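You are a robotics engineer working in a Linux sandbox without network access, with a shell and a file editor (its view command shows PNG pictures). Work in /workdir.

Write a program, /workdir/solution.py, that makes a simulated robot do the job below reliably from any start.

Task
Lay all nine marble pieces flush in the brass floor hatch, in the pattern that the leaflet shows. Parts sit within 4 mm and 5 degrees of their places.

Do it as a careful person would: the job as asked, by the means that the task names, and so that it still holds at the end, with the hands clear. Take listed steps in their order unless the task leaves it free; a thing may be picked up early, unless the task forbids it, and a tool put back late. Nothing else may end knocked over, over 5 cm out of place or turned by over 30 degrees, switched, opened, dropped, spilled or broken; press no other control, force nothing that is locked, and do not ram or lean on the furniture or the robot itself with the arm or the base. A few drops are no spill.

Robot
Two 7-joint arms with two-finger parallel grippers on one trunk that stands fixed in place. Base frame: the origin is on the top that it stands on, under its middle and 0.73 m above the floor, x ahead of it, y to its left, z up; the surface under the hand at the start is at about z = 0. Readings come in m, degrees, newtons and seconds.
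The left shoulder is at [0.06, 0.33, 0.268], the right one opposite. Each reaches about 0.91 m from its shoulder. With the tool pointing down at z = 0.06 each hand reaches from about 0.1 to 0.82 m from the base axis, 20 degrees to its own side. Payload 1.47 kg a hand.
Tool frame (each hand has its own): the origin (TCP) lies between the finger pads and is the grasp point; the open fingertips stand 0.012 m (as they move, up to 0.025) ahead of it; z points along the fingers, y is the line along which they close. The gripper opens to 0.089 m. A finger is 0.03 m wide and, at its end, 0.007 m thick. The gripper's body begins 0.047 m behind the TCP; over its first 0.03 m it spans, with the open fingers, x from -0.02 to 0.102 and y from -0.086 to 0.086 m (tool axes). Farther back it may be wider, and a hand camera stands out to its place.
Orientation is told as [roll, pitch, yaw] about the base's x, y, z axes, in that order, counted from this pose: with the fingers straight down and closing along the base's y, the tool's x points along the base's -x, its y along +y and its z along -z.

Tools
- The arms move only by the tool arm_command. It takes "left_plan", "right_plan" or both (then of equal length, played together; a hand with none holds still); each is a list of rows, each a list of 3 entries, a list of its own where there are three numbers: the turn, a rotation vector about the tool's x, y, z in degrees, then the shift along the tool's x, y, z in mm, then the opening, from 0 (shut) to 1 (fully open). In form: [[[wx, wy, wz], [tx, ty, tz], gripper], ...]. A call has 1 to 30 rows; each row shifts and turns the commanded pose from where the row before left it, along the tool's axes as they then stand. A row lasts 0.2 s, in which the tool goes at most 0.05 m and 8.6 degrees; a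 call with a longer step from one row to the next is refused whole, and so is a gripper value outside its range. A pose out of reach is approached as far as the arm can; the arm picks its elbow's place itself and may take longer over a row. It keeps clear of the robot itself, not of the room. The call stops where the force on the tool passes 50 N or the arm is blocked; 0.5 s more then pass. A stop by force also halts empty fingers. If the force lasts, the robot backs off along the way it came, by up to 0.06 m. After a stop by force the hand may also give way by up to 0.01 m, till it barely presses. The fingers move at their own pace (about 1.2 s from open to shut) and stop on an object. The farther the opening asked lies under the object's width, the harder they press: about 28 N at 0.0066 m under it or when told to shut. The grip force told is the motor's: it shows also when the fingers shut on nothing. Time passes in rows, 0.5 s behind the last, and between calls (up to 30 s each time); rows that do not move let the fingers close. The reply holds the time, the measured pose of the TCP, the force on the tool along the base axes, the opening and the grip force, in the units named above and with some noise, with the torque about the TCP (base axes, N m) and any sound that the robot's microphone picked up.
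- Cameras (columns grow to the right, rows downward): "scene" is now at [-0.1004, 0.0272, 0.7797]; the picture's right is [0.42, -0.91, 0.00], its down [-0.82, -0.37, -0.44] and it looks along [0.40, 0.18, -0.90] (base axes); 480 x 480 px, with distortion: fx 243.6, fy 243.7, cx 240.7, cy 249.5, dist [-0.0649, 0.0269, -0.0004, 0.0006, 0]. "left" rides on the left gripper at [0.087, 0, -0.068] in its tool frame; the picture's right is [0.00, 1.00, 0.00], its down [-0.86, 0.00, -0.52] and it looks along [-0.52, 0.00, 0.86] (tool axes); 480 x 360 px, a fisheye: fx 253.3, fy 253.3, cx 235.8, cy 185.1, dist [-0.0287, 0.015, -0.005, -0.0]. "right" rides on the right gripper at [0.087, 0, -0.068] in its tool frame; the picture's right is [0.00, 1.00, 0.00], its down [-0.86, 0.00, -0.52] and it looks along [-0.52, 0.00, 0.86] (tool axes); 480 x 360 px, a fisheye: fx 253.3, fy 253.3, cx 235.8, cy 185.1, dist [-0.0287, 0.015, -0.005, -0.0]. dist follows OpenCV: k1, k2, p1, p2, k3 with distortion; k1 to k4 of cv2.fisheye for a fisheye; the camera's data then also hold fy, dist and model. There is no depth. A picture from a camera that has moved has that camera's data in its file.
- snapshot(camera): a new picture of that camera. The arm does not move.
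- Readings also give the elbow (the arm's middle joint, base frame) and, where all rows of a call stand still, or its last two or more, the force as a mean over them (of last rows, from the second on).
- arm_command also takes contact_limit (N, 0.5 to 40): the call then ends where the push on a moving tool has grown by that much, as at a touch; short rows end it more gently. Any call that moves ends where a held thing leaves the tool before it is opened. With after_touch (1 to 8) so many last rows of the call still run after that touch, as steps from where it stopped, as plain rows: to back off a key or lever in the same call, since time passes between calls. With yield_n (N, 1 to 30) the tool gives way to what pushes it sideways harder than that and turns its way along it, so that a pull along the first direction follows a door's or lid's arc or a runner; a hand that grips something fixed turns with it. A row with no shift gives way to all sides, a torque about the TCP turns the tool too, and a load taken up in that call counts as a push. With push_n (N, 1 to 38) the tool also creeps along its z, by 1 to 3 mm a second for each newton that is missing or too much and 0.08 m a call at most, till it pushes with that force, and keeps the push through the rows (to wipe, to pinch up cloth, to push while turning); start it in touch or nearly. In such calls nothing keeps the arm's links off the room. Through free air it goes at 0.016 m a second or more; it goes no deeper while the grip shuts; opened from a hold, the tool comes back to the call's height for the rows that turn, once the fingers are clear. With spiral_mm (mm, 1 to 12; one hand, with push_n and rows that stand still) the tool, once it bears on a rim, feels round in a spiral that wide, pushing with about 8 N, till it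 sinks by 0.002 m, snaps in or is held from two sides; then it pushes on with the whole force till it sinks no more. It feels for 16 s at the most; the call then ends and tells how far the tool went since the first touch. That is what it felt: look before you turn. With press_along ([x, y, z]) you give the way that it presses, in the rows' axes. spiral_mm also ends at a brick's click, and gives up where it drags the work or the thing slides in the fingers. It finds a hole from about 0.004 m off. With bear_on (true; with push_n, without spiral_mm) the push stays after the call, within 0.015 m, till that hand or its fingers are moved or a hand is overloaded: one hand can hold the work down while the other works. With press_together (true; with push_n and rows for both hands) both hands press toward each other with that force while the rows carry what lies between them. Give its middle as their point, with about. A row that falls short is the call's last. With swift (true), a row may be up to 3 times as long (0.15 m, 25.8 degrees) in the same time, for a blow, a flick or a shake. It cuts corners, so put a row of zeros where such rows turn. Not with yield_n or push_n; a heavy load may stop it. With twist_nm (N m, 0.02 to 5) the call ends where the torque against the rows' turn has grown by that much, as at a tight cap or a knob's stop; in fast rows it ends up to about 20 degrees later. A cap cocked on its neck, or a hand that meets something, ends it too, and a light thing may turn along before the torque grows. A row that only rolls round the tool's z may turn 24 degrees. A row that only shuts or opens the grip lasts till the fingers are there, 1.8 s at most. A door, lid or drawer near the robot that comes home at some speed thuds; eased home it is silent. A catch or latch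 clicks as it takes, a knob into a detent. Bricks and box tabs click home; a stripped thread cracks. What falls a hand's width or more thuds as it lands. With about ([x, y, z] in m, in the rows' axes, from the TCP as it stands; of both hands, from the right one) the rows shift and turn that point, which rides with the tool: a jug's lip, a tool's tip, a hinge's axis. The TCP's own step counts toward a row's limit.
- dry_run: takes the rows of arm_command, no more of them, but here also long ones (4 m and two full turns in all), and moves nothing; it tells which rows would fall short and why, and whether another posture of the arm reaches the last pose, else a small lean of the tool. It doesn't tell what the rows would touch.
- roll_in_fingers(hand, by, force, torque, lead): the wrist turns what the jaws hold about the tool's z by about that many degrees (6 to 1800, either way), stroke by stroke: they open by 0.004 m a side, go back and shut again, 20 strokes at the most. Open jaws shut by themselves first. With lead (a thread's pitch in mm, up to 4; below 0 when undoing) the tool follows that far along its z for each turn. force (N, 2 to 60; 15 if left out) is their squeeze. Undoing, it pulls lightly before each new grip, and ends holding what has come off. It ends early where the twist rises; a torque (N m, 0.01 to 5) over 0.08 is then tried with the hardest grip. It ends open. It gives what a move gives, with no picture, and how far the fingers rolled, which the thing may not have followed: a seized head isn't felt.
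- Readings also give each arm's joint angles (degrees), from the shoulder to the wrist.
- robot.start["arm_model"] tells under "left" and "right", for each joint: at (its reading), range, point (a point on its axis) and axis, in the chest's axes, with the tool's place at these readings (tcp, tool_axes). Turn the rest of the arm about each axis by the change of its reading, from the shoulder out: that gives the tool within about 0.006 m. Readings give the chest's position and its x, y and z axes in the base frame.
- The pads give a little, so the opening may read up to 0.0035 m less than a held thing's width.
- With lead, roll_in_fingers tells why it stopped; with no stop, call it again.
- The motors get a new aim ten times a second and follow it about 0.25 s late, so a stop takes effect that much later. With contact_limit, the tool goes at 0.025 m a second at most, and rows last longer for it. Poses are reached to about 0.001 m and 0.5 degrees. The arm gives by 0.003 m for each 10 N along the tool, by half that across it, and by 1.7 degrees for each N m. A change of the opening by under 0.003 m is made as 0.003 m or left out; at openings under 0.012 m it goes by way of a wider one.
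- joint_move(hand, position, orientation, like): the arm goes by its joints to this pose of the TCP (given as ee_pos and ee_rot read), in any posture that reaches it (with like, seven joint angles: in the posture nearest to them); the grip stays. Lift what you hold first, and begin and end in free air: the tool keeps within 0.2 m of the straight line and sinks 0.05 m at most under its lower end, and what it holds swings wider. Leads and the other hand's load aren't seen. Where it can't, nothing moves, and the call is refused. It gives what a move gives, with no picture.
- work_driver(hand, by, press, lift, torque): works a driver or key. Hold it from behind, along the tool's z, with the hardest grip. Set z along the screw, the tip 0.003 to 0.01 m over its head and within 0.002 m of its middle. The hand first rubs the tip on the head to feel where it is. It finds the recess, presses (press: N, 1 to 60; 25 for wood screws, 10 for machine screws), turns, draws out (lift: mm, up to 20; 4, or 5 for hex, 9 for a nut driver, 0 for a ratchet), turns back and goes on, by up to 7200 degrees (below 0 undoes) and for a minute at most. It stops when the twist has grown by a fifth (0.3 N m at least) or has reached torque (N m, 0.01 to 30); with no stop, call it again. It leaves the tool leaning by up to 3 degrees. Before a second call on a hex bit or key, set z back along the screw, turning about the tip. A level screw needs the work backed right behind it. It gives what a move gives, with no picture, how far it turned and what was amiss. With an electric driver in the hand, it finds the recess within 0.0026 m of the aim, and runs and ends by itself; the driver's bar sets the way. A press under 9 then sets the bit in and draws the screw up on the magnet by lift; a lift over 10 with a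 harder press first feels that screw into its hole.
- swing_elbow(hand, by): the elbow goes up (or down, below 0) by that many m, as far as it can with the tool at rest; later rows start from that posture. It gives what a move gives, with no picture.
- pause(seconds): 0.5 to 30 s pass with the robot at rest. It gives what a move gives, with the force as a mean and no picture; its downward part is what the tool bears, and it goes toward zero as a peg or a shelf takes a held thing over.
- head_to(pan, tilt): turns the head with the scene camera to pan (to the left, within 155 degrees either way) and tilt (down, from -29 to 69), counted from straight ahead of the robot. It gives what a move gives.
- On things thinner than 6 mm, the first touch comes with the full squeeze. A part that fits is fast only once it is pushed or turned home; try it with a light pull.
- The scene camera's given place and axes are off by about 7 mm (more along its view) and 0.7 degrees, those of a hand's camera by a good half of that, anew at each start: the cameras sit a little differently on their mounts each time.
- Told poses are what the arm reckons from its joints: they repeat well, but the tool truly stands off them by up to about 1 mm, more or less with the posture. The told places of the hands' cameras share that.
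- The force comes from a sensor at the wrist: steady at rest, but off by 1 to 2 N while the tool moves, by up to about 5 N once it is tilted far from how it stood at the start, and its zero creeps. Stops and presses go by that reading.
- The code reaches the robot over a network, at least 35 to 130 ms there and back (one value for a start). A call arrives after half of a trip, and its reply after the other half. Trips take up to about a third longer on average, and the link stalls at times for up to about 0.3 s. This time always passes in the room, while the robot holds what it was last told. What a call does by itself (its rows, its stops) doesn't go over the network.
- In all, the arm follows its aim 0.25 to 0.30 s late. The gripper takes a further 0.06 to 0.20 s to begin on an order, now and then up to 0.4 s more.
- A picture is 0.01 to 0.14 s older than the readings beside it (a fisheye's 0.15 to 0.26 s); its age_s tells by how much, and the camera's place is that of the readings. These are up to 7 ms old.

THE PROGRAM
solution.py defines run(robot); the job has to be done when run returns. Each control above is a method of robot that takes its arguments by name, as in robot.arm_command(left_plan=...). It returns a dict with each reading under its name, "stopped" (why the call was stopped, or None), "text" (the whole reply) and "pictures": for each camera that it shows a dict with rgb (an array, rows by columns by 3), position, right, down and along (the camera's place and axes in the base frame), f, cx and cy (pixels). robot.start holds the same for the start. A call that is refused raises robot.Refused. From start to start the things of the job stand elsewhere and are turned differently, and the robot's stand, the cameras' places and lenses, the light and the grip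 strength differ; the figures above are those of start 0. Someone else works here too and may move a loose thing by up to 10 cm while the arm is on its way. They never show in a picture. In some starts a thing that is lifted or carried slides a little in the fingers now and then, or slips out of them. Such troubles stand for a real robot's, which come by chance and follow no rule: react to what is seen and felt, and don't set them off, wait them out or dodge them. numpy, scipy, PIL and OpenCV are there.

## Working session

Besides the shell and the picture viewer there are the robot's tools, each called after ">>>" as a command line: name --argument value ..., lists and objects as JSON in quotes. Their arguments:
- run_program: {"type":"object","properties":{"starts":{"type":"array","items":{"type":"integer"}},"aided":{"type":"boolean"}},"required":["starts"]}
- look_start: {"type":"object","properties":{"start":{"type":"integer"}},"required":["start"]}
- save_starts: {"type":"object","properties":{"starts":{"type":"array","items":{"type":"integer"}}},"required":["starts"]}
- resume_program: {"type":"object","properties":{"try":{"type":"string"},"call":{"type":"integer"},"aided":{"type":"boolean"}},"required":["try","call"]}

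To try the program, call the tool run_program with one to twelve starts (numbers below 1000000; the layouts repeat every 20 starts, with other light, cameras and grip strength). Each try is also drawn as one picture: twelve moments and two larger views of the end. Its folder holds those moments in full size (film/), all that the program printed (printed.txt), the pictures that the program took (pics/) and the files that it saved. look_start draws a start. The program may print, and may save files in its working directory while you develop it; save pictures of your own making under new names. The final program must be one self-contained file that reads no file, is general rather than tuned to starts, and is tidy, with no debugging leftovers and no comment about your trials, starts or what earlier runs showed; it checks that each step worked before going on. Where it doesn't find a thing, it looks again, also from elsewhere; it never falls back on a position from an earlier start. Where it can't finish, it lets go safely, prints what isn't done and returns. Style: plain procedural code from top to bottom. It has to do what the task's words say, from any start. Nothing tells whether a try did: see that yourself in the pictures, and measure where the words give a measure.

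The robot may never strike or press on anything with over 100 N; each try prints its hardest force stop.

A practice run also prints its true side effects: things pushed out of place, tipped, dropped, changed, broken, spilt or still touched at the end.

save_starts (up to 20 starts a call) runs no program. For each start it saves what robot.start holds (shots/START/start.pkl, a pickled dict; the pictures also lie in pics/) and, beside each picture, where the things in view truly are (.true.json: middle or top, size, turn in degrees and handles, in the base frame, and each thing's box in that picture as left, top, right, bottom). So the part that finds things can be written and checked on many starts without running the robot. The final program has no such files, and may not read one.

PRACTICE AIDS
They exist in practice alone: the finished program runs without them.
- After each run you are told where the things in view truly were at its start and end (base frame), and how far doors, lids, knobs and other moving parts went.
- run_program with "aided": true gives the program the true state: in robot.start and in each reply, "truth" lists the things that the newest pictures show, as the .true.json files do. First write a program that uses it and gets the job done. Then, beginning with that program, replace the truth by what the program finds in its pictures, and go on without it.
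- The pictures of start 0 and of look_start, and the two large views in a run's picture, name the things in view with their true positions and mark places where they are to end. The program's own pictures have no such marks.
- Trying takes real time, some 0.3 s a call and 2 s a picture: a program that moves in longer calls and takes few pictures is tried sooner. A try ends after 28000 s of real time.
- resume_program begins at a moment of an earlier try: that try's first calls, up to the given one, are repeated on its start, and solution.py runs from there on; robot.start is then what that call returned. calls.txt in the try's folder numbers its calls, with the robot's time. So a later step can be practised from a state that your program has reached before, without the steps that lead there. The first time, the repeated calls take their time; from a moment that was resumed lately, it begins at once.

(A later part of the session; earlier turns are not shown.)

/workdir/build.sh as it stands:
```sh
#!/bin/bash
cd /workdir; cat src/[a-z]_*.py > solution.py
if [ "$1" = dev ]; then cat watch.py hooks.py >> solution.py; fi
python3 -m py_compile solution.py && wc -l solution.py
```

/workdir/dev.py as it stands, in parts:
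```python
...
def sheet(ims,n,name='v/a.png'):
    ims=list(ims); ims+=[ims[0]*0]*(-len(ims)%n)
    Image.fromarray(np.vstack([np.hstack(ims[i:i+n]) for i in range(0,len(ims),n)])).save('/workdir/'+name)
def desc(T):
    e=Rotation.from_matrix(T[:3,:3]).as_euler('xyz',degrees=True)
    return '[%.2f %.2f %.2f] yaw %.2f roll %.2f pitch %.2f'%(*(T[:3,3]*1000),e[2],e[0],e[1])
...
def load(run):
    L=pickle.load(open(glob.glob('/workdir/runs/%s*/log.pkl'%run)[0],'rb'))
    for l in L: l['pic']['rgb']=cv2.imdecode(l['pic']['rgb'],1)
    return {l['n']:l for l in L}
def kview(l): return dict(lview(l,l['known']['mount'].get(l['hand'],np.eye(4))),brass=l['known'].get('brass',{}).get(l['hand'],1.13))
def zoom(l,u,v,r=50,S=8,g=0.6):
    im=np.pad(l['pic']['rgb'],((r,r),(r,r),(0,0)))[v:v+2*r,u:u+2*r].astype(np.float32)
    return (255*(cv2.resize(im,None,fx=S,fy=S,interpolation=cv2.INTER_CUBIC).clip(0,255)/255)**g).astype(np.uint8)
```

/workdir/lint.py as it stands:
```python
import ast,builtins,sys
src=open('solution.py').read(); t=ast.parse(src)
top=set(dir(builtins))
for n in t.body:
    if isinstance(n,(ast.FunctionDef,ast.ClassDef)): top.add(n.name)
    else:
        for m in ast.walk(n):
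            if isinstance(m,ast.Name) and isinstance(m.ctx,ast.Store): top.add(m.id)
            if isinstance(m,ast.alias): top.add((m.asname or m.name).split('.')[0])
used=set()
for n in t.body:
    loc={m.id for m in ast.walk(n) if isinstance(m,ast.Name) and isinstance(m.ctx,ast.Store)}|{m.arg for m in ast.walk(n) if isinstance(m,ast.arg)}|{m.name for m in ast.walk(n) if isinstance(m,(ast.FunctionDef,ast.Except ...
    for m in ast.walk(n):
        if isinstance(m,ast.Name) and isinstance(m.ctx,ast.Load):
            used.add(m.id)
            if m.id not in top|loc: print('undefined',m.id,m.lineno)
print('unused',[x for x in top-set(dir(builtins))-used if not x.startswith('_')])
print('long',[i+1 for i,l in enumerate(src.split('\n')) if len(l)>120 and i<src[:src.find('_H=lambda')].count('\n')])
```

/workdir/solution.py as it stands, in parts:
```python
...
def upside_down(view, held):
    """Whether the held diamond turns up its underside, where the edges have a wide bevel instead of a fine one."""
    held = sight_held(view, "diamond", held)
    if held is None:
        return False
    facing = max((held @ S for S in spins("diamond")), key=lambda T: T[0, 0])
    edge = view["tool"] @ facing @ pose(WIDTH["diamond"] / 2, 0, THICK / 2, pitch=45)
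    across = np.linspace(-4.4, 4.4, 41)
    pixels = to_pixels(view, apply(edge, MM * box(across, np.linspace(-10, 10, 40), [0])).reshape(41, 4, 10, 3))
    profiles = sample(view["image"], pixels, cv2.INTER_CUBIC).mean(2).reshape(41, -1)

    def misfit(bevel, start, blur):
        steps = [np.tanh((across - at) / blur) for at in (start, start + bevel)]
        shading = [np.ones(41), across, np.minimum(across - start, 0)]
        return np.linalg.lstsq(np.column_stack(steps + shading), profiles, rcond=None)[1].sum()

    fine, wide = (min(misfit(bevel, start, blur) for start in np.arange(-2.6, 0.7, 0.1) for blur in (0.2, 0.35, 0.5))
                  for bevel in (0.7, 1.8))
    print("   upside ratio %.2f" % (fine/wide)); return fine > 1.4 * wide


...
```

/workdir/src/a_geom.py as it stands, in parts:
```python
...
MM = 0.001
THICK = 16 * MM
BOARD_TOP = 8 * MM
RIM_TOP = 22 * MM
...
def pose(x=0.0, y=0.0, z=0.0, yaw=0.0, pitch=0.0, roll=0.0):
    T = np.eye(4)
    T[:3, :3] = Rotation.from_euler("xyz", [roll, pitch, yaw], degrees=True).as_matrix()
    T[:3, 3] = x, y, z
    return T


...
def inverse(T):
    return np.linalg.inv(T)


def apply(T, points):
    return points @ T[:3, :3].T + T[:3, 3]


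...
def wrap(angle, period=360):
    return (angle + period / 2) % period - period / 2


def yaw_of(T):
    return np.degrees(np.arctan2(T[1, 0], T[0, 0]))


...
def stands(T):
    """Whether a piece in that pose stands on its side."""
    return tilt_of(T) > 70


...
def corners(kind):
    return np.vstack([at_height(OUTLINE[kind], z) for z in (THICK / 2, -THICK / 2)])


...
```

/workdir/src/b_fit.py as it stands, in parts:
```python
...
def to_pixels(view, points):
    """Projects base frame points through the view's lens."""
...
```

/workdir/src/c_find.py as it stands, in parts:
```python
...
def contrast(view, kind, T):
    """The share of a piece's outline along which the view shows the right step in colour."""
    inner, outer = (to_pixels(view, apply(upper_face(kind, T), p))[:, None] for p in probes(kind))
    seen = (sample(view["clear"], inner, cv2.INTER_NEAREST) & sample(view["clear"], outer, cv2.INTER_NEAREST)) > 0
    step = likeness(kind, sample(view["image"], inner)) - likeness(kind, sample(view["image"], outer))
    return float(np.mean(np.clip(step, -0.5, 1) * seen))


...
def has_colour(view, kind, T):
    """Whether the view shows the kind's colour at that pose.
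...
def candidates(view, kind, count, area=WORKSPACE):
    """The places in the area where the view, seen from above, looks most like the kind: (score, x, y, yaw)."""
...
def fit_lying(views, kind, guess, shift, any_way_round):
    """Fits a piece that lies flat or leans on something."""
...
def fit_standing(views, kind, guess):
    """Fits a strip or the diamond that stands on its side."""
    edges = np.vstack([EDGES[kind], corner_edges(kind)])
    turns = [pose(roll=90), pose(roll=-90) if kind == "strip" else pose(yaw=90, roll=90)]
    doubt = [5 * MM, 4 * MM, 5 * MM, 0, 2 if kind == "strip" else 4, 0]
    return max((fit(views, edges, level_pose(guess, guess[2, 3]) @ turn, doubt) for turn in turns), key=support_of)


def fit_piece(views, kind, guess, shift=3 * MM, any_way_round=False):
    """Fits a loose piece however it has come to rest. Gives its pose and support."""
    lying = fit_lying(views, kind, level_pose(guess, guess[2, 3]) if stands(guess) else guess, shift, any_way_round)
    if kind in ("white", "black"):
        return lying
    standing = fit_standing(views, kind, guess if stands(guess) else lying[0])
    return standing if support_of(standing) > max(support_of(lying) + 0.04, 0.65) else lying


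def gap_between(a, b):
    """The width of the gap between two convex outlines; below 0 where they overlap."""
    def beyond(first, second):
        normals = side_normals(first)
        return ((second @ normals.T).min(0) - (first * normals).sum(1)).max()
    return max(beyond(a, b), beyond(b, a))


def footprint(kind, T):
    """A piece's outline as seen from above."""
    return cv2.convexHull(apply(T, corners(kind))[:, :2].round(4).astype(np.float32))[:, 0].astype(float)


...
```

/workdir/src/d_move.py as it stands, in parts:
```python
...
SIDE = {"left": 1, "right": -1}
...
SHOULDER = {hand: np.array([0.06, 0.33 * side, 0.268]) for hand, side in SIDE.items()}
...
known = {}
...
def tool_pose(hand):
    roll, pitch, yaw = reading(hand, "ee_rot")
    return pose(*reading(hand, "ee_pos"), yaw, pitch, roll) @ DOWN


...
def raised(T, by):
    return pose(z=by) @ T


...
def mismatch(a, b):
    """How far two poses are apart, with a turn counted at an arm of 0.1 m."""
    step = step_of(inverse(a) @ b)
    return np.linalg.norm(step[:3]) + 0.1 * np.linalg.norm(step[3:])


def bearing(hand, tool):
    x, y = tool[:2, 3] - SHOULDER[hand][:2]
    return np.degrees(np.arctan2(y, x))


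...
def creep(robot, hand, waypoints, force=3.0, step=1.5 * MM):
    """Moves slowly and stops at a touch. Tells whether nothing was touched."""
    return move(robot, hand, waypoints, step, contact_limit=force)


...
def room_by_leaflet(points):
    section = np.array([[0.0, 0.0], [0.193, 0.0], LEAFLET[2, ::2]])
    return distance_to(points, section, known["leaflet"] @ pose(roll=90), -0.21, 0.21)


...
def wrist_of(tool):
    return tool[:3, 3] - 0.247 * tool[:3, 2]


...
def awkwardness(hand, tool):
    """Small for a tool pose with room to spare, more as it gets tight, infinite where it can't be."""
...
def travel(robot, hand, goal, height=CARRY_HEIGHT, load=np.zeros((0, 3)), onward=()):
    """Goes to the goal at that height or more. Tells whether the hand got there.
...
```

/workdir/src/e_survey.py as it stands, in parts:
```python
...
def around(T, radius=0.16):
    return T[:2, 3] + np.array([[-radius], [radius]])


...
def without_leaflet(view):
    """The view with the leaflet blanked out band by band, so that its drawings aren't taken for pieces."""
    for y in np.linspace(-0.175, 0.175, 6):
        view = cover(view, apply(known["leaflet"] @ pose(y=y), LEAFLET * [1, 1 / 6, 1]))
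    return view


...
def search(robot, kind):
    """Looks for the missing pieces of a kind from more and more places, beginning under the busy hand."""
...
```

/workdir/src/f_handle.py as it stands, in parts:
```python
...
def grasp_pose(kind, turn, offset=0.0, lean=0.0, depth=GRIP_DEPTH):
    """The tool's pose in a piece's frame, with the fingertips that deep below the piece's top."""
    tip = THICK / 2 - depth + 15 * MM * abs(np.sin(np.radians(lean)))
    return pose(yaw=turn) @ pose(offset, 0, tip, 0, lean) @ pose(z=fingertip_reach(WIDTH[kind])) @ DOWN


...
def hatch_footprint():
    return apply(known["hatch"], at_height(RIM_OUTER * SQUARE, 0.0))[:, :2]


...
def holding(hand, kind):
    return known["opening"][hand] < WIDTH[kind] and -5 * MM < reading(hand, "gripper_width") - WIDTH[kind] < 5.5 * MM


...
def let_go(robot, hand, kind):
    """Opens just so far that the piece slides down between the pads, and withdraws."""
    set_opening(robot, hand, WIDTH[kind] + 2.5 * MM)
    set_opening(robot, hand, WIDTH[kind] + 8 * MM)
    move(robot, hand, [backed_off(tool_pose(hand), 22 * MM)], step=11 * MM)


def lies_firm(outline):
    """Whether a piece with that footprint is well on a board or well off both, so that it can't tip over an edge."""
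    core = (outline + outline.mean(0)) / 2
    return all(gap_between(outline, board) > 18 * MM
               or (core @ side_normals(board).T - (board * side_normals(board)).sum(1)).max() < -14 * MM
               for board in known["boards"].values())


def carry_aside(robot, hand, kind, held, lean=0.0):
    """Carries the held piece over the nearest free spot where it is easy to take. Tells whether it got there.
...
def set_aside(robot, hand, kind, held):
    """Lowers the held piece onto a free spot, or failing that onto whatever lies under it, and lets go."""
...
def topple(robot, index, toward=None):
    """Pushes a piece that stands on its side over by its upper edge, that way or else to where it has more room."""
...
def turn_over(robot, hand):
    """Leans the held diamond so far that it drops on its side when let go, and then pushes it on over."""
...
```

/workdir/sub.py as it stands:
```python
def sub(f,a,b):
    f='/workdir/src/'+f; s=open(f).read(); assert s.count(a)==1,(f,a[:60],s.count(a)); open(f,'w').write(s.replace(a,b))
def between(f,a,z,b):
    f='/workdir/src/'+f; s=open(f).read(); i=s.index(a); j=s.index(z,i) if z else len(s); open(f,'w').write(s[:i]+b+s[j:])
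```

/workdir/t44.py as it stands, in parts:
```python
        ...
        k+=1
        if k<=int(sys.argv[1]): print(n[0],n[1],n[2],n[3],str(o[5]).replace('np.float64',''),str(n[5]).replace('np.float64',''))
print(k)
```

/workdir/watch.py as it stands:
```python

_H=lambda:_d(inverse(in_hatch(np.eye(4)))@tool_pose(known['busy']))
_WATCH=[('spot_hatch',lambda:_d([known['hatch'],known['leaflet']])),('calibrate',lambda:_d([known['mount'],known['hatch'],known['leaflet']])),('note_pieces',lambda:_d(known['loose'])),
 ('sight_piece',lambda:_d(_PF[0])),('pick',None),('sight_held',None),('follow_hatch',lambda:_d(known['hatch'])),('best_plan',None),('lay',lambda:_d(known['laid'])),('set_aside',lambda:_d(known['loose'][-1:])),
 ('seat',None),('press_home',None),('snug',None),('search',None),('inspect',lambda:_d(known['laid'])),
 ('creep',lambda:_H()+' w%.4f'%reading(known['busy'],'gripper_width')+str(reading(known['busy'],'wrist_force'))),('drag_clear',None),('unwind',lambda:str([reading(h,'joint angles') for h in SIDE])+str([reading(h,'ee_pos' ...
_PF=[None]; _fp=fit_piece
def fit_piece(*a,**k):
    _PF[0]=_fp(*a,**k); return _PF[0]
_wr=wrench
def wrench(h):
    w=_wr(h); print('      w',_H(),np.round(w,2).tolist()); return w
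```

```bash
cd /workdir && W=330 ./q 031 128 70 100 | grep -v ' dry ' | sed -e 's/-> None ((.*//' | head -14; echo; W=230 ./q 031 129 120 140 | grep -v ' dry ' | sed -e 's/-> None ((.*//' | head; echo;  W=530 ./q 031 131 71 104 | grep -v ' dry ' | sed -e 's/(\(black\|white\|strip\), \[[^]]*\]),\? \?//g' | head -20
```

```text
   #70 TRUTH [('diamond', (0.255, -0.106, 0.029), -90.0, 1)]
#70 sight_held (view70, diamond, [0.0 0.0 23.2|y0.0 r0.0 p0.2]) -> [-0.7 -0.5 24.1|y0.0 r-0.1 p-0.7] 
   upside ratio 0.98
#70 upside_down (view70, [0.0 0.0 23.2|y0.0 r0.0 p0.2]) -> False 
   #72 arm_command left [0.3876, -0.2267, 0.1512] w 0.0264 F [0.6, -0.2, -0.5] the arm was blocked; the commanded pose is now the measured one []
   #74 arm_command left [0.3998, -0.2201, 0.1101] w 0.0264 F [0.6, -0.1, -0.4] the arm was blocked (forearm on something outside); the commanded pose is now th []
   #76 arm_command left [0.4085, -0.2189, 0.0968] w 0.0264 F [0.3, -0.3, -0.4] the arm was blocked; the commanded pose is now the measured one []
   #79 arm_command left [0.3457, -0.2407, 0.0313] w 0.0264 F [0.4, -0.4, 0.4] TOUCH
#79 creep (left, ([346.0 -240.7 29.9|y29.0 r0.1 p0.0]), 2.5) -> False [101.9 -352.6 9.3|y33.2 r0.1 p0.0] w0.0264[0.4, -0.4, 0.4]
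#82 set_aside (left, diamond, [0.0 0.0 23.9|y0.0]) 
#82 turn_over (left) -> None 
#86 raise_elbow (left) -> None [-56.0, -36.5, -1.1, 137.4, -0.5, 78.9, -146.8]
#88 raise_elbow (right) -> None [-3.7, -47.9, 11.7, 142.7, 8.9, 84.7, -86.6]
#88 best_plan ((8), (8)) -> (8, right, [0.0 0.0 23.9|y90.0], 8) 

   #120 TRUTH [('diamond', (0.203, 0.031, 0.02), 21.0, 180)]
#120 sight_held (view120, diamond, [0.7 0.0 23.7|y0.0 r0.0 p0.1]) -> [-0.3 -1.1 24.3|y0.0 r-0.1 p-1.5] 
   upside ratio 11.78
#120 upside_down (view120, [0.7 0.0 23.7|y0.0 r0.0 p0.1]) -> True 
   #135 arm_command right [0.2941, -0.0567, 0.0724] w 0.014 F [0.8, -0.1, -0.1] the held thing left the tool; the commanded pose is now the measured one []
#138 set_aside (right, diamond, [0.0 0.0 23.9|y0.0]) 
#138 turn_over (right) -> None 

#73 creep (left, ([195.5 220.6 35.9|y44.3 r0.4 p67.9]), 8, 0.001) -> True [-125.2 37.6 14.9|y55.1 r0.4 p67.8] w0.0262[-0.1, -1.6, -1.3]
   #79 TRUTH [('diamond', (0.185, 0.211, 0.013), 127.0, 90)]
#82 note_pieces ((view79, view82), arr) -> None ()
#82 turn_over (left) -> None 
#88 note_pieces ((view85, view88), arr) -> None ()
#91 raise_elbow (left) -> None [-1.9, -45.6, 15.2, 162.8, 12.6, 62.4, -132.2]
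#97 note_pieces ((view94, view97), arr) -> None ((diamond, [184.6 214.0 12.6|y127.4 r90.0 p-0.0]))
#97 search (diamond) -> None 
   #100 arm_command left [0.1857, 0.2147, 0.0507] w 0.0 F [-0.1, 0.0, -0.1] TOUCH
#100 creep (left, ([184.6 214.0 39.9|y127.4]), 3, 0.002) -> False [-132.9 30.3 28.7|y138.2 r-0.1 p0.0] w0.0000[-0.1, 0.0, -0.1]
#100 touch (diamond, [184.6 214.0 12.6|y127.4 r90.0 p-0.0]) -> left 
#101 creep (left, ([185.7 214.7 56.7|y127.5 r-0.1 p0.0], [203.2 228.1 56.7|y127.5 r-0.1 p0.0]), 4, 0.003) -> True [-119.2 46.0 34.3|y138.2 r-0.1 p-0.1] w0.0000[-0.2, -0.3, 0.0]
#102 creep (left, ([203.2 228.1 46.7|y127.5 r-0.1 p0.0])) -> True [-117.7 47.5 24.4|y138.2 r-0.2 p-0.2] w0.0000[-0.2, 0.0, 0.0]
#103 creep (left, ([178.5 209.3 47.4|y127.5 r-0.2 p-0.2]), 6) -> True [-140.1 22.5 29.0|y138.2 r-0.1 p-0.1] w0.0000[0.0, -0.2, -0.4]
#104 topple (8) -> None 
```

View /workdir/runs/031_start128/film.png

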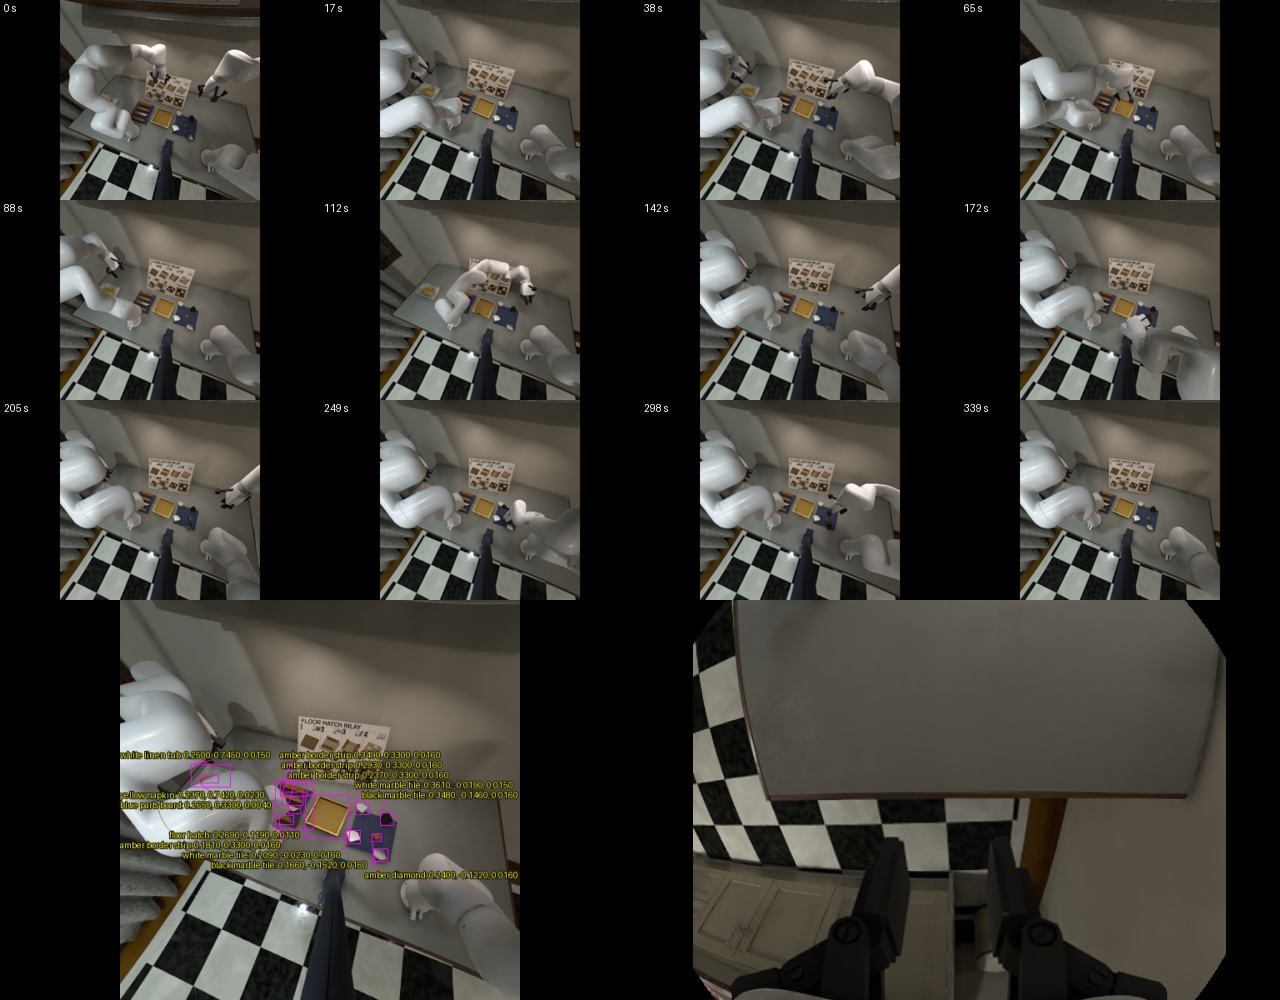

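```bash
cd /workdir && cat > ed8.py <<'E'
from sub import *
between('f_handle.py','def carry_aside(','# ---------------------------------------------------------------- laying','''def set_aside(robot, hand, kind, held):
    """Puts the held piece down on the nearest free spot where it is easy to take, or failing that where it is."""
    now = tool_pose(hand) @ held
    things = [footprint(k, T) for k, T in known["loose"]] + [hatch_footprint()]
    spots = []
    for x in np.arange(0.18, 0.45, 0.015):
        for y in known["hatch"][1, 3] + np.arange(-0.36, 0.36, 0.015):
            for yaw in (yaw_of(now), yaw_of(now) + wrap(90 - yaw_of(now), 180)):
                T = pose(x, y, BOARD_TOP + THICK / 2, yaw)
                room = min(gap_between(footprint(kind, T), other) for other in things)
                if room > 22 * MM and lies_firm(footprint(kind, T)):
                    tool = T @ inverse(held)
                    ease = min(awkwardness(h, T @ grasp_pose(kind, turn)) for h in SIDE for turn in (0, 180))
                    spots.append((ease + awkwardness(hand, tool) + 3 * mismatch(now, T) - 10 * min(room, 0.04), tool))
    for _, tool in sorted(spots, key=lambda spot: spot[0])[:40:4]:
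        if not holding(hand, kind):
            return
        if travel(robot, hand, raised(tool, 30 * MM), tool[2, 3] + 40 * MM, apply(held, corners(kind)), [tool]):
            break
    creep(robot, hand, [raised(tool_pose(hand), THICK / 2 - 2 * MM - (tool_pose(hand) @ held)[2, 3])], 2.5)
    if holding(hand, kind):
        known["loose"].append((kind, tool_pose(hand) @ held))
    let_go(robot, hand, kind)


''')
between('f_handle.py','def turn_over(',None,'''def turn_over(robot, hand):
    """Leans the held diamond so far that it drops on its side when let go, and then pushes it on over.

    It leans across the arm, which keeps the wrist off the table, and where the forearm is clear of the leaflet.
    """
    known["turnovers"] += 1
    grasp = grasp_pose("diamond", 0)
    spots = [pose(x, known["hatch"][1, 3] + y) for x in (0.27, 0.3, 0.33) for y in (-0.25, -0.2, 0.2, 0.25)]
    tools = [spot @ pose(z=BOARD_TOP + 19 * MM, yaw=bearing(hand, spot) + turn, pitch=68) @ grasp
             for spot in spots for turn in (90, -90)]
    for tool in sorted(tools, key=lambda tool: awkwardness(hand, tool)):
        forearm = np.linspace(wrist_of(tool), SHOULDER[hand], 10)
        clear = awkwardness(hand, tool) < np.inf and room_by_leaflet(forearm) > 0.09
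        if clear and holding(hand, "diamond") and travel(robot, hand, raised(tool, 25 * MM), onward=[tool]):
            creep(robot, hand, [tool], 8, MM)
            let_go(robot, hand, "diamond")
            search(robot, "diamond")
            standing = [index for index, (kind, T) in enumerate(known["loose"]) if kind == "diamond" and stands(T)]
            if standing:
                topple(robot, standing[0], -tool[:3, 2])
            return
    set_aside(robot, hand, "diamond", inverse(grasp))
''')
E
PYTHONPATH=. python3 ed8.py; cat > t55.py <<'E'
from dev import *
ims=[]
for run,pairs,T0 in (('031_start131',((79,82),(85,88)),pose(.185,.211,.013,127,0,90)),):
    L=load(run)
    for ns in pairs:
        known.update(L[ns[0]]['known'])
        views=[without_leaflet(kview(L[n])) for n in ns]
        print(run,ns,'doubted',[(k,desc(T)) for k,T in known['doubted']])
        for n,v in zip(ns,views):
            c=candidates(v,'diamond',6,around(T0))
            print('  ',n,[(round(s,2),round(x*1000),round(y*1000),yaw) for s,x,y,yaw in c if np.hypot(x-T0[0,3],y-T0[1,3])<0.03],len(c))
            u=to_pixels(v,T0[:3,3]).astype(int)
            if 0<u[0]<480 and 0<u[1]<360: ims.append(zoom(L[n],u[0],u[1],40,4,0.8))
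            for s,x,y,yaw in c:
                if np.hypot(x-T0[0,3],y-T0[1,3])<0.03:
                    g=pose(x,y,RIM_TOP-THICK/2,yaw)
                    T,sup=fit_piece(views,'diamond',g,4*MM,True)
                    ly=fit_lying(views,'diamond',g,4*MM,True); st=fit_standing(views,'diamond',ly[0])
                    print('      ',desc(T),round(sup,2),[(round(contrast(w,'diamond',T),2),has_colour(w,'diamond',T)) for w in views],'\n         lying',desc(ly[0]),ly[1],'standing',desc(st[0]),st[1])
        print('   true',fit_standing(views,'diamond',T0)[1])
sheet(ims,4)
E
python3 t55.py 2>&1 | grep -v -i gimbal | sed 's/np.float64//g; s/np.True_/T/g; s/np.False_/F/g'
```

```text
031_start131 (79, 82) doubted []
   79 [(0.79, 185, 213, (30.0))] 6
       [180.54 209.35 17.94] yaw 35.72 roll -0.00 pitch -0.00 0.5 [(0.58, T), (0.58, T)] 
         lying [180.54 209.35 17.94] yaw 35.72 roll -0.00 pitch -0.00 0.49785915809229203 standing [185.22 212.34 14.46] yaw 129.15 roll 90.00 pitch -0.00 0.6236443520804035
   82 [(0.77, 185, 213, (30.0))] 6
       [180.54 209.35 17.94] yaw 35.72 roll -0.00 pitch -0.00 0.5 [(0.58, T), (0.58, T)] 
         lying [180.54 209.35 17.94] yaw 35.72 roll -0.00 pitch -0.00 0.49785915809229203 standing [185.22 212.34 14.46] yaw 129.15 roll 90.00 pitch -0.00 0.6236443520804035
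   true 0.6274294892386258
031_start131 (85, 88) doubted []
   85 [(0.78, 185, 213, (30.0))] 6
       [179.75 210.23 16.20] yaw 34.51 roll 0.00 pitch -0.00 0.49 [(0.57, T), (0.55, T)] 
         lying [179.75 210.23 16.20] yaw 34.51 roll 0.00 pitch -0.00 0.4854006544692688 standing [183.90 213.35 11.23] yaw 126.05 roll 90.00 pitch -0.00 0.6232952890140148
   88 [(0.75, 185, 213, (30.0))] 6
       [179.75 210.23 16.20] yaw 34.51 roll 0.00 pitch -0.00 0.49 [(0.57, T), (0.55, T)] 
         lying [179.75 210.23 16.20] yaw 34.51 roll 0.00 pitch -0.00 0.4854006544692688 standing [183.90 213.35 11.23] yaw 126.05 roll 90.00 pitch -0.00 0.6232952890140148
   true 0.6241746043744612
```

```bash
cd /workdir && cat > t56.py <<'E'
from dev import *
import warnings; warnings.simplefilter('ignore')
R=[]
for f in sorted(glob.glob('runs/03[01]*/log.pkl')):
    run=f.split('/')[1]; L=load(run); ns=sorted(L)
    cnt={True:0,False:0}
    for a,b in zip(ns,ns[1:]):
        if L[a]['tag']!='<listcomp>' and L[a]['tag']!='look_from': continue
        if L[b]['tag']!=L[a]['tag'] or b-a>3 or L[a]['hand']=='scene': continue
        tr=[t for t in (L[a]['truth'] or []) if t['name']=='amber diamond']
        tb=[t for t in (L[b]['truth'] or []) if t['name']=='amber diamond']
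        if not tr or not tb or abs(L[a]['r'][L[a]['hand']+'_ee_pos'][2]-0.17)>0.01: continue
        t=tr[0]; st=abs(t['tilt']-90)<5
        if cnt[st]>=3: continue
        cnt[st]+=1
        views=[kview(L[n]) for n in (a,b)]
        c=[s for v in views for s in candidates(v,'diamond',6,around(pose(*t['centre']),0.04)) if np.hypot(s[1]-t['centre'][0],s[2]-t['centre'][1])<0.02]
        if not c: print(run,a,'no cand',t['tilt']); continue
        s,x,y,yaw=max(c); g=pose(x,y,RIM_TOP-THICK/2,yaw)
        ly=fit_lying(views,'diamond',g,4*MM,True); sd=fit_standing(views,'diamond',ly[0])
        R.append((st,ly[1],sd[1],run,a))
for st in (True,False):
    print('standing' if st else 'flat',sorted([(round(r[2],2),round(r[1],2)) for r in R if r[0]==st]))
E
time python3 t56.py
```

```text
standing [(0.6, 0.5), (0.62, 0.49), (0.62, 0.5), (0.7, 0.54), (0.71, 0.46), (0.72, 0.49), (0.72, 0.54), (0.72, 0.56), (0.73, 0.49), (0.74, 0.58), (0.75, 0.64), (0.76, 0.54), (0.78, 0.57), (0.79, 0.63), (0.8, 0.49), (0.8, 0.59), (0.8, 0.6), (0.81, 0.55), (0.81, 0.59), (0.82, 0.48), (0.83, 0.62), (0.84, 0.57), (0.86, 0.51), (0.86, 0.54), (0.87, 0.5), (0.89, 0.54), (0.89, 0.63), (0.89, 0.8)]
flat [(0.46, 0.87), (0.51, 0.93), (0.52, 0.8), (0.52, 0.83), (0.52, 0.87), (0.53, 0.78), (0.54, 0.89), (0.55, 0.82), (0.56, 0.79), (0.56, 0.87), (0.56, 0.87), (0.56, 0.93), (0.57, 0.83), (0.57, 0.92), (0.57, 0.92), (0.58, 0.88), (0.59, 0.89), (0.6, 0.87), (0.6, 0.92), (0.61, 0.91), (0.62, 0.91), (0.63, 0.94), (0.64, 0.86), (0.64, 0.91), (0.66, 0.93), (0.66, 0.96)]
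real	0m17.961s
user	0m33.507s
sys	0m0.186s
```

```bash
cd /workdir && sed -i 's/max(support_of(lying) + 0.04, 0.65)/max(support_of(lying) + 0.04, 0.6)/' src/c_find.py && cat mkexp.py; for s in 115 116 117 118 119 160 168; do echo $s $(./p 027 $s | grep -E "best_plan .*\(8\)\)" | head -1 | cut -c1-90); done; ./build.sh; python3 lint.py
```

```text
"""usage: mkexp.py RUN CALL expfile  -> solution.py that restores `known` from that run's log and runs exp's run()"""
import sys,pickle,glob,base64,subprocess
run,call,exp=sys.argv[1],int(sys.argv[2]),sys.argv[3]
L=pickle.load(open(glob.glob('/workdir/runs/%s*/log.pkl'%run)[0],'rb'))
l=[l for l in L if l['n']>call][0]
src=''.join(open(f).read() for f in sorted(glob.glob('/workdir/src/[a-z]_*.py')))
k=dict(l['known'],reading=l['r'])
if 'boards' not in k:
    import dev
    M=dev.load(run); dev.known.update(k); k['boards']={}
    for h,side in dev.SIDE.items():
        g=[m for m in M.values() if m['tag']=='look_from' and m['hand']==h][:3]
        k['boards'][h]=dev.find_board([dev.without_leaflet(dev.kview(m)) for m in g],dev.around(dev.in_hatch(dev.pose(y=0.24*side)),0.21))
    print(k['boards'])
src+='\nimport pickle,base64\nknown.update(pickle.loads(base64.b64decode(%r)))\n'%base64.b64encode(pickle.dumps(k))
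src+=open(exp).read()+open('/workdir/watch.py').read()+open('/workdir/hooks.py').read()
open('/workdir/solution.py','w').write(src)
115 #458 best_plan ((0), (8)) -> (0, left, [0.0 0.0 23.9|y0.0], 8)
116 #342 best_plan ((0), (8)) -> (0, right, [0.0 0.0 23.9|y0.0], 8)
117 #326 best_plan ((0), (8)) -> (0, right, [0.0 0.0 23.9|y0.0], 8)
118 #343 best_plan ((0), (8)) -> (0, right, [0.0 0.0 23.9|y0.0], 8)
119 #337 best_plan ((0), (8)) -> (0, right, [0.0 0.0 23.9|y0.0], 8)
160 #344 best_plan ((0), (8)) -> (0, left, [0.0 0.0 23.9|y0.0], 8)
168 #354 best_plan ((0), (8)) -> (0, right, [0.0 0.0 23.9|y0.0], 8)
1693 solution.py
unused ['run']
long []
```

```bash
cd /workdir && cat > force.py <<'E'

_ud=upside_down
def upside_down(view, held):
    return _ud(view, held) or known["turnovers"] == 0
E
cat src/[a-z]_*.py force.py watch.py hooks.py | sed 's/return fine > 1.4 \* wide/print("   upside ratio %.2f" % (fine\/wide)); return fine > 1.4 * wide/' > solution.py; python3 -m py_compile solution.py
```

```text
(no output)
```

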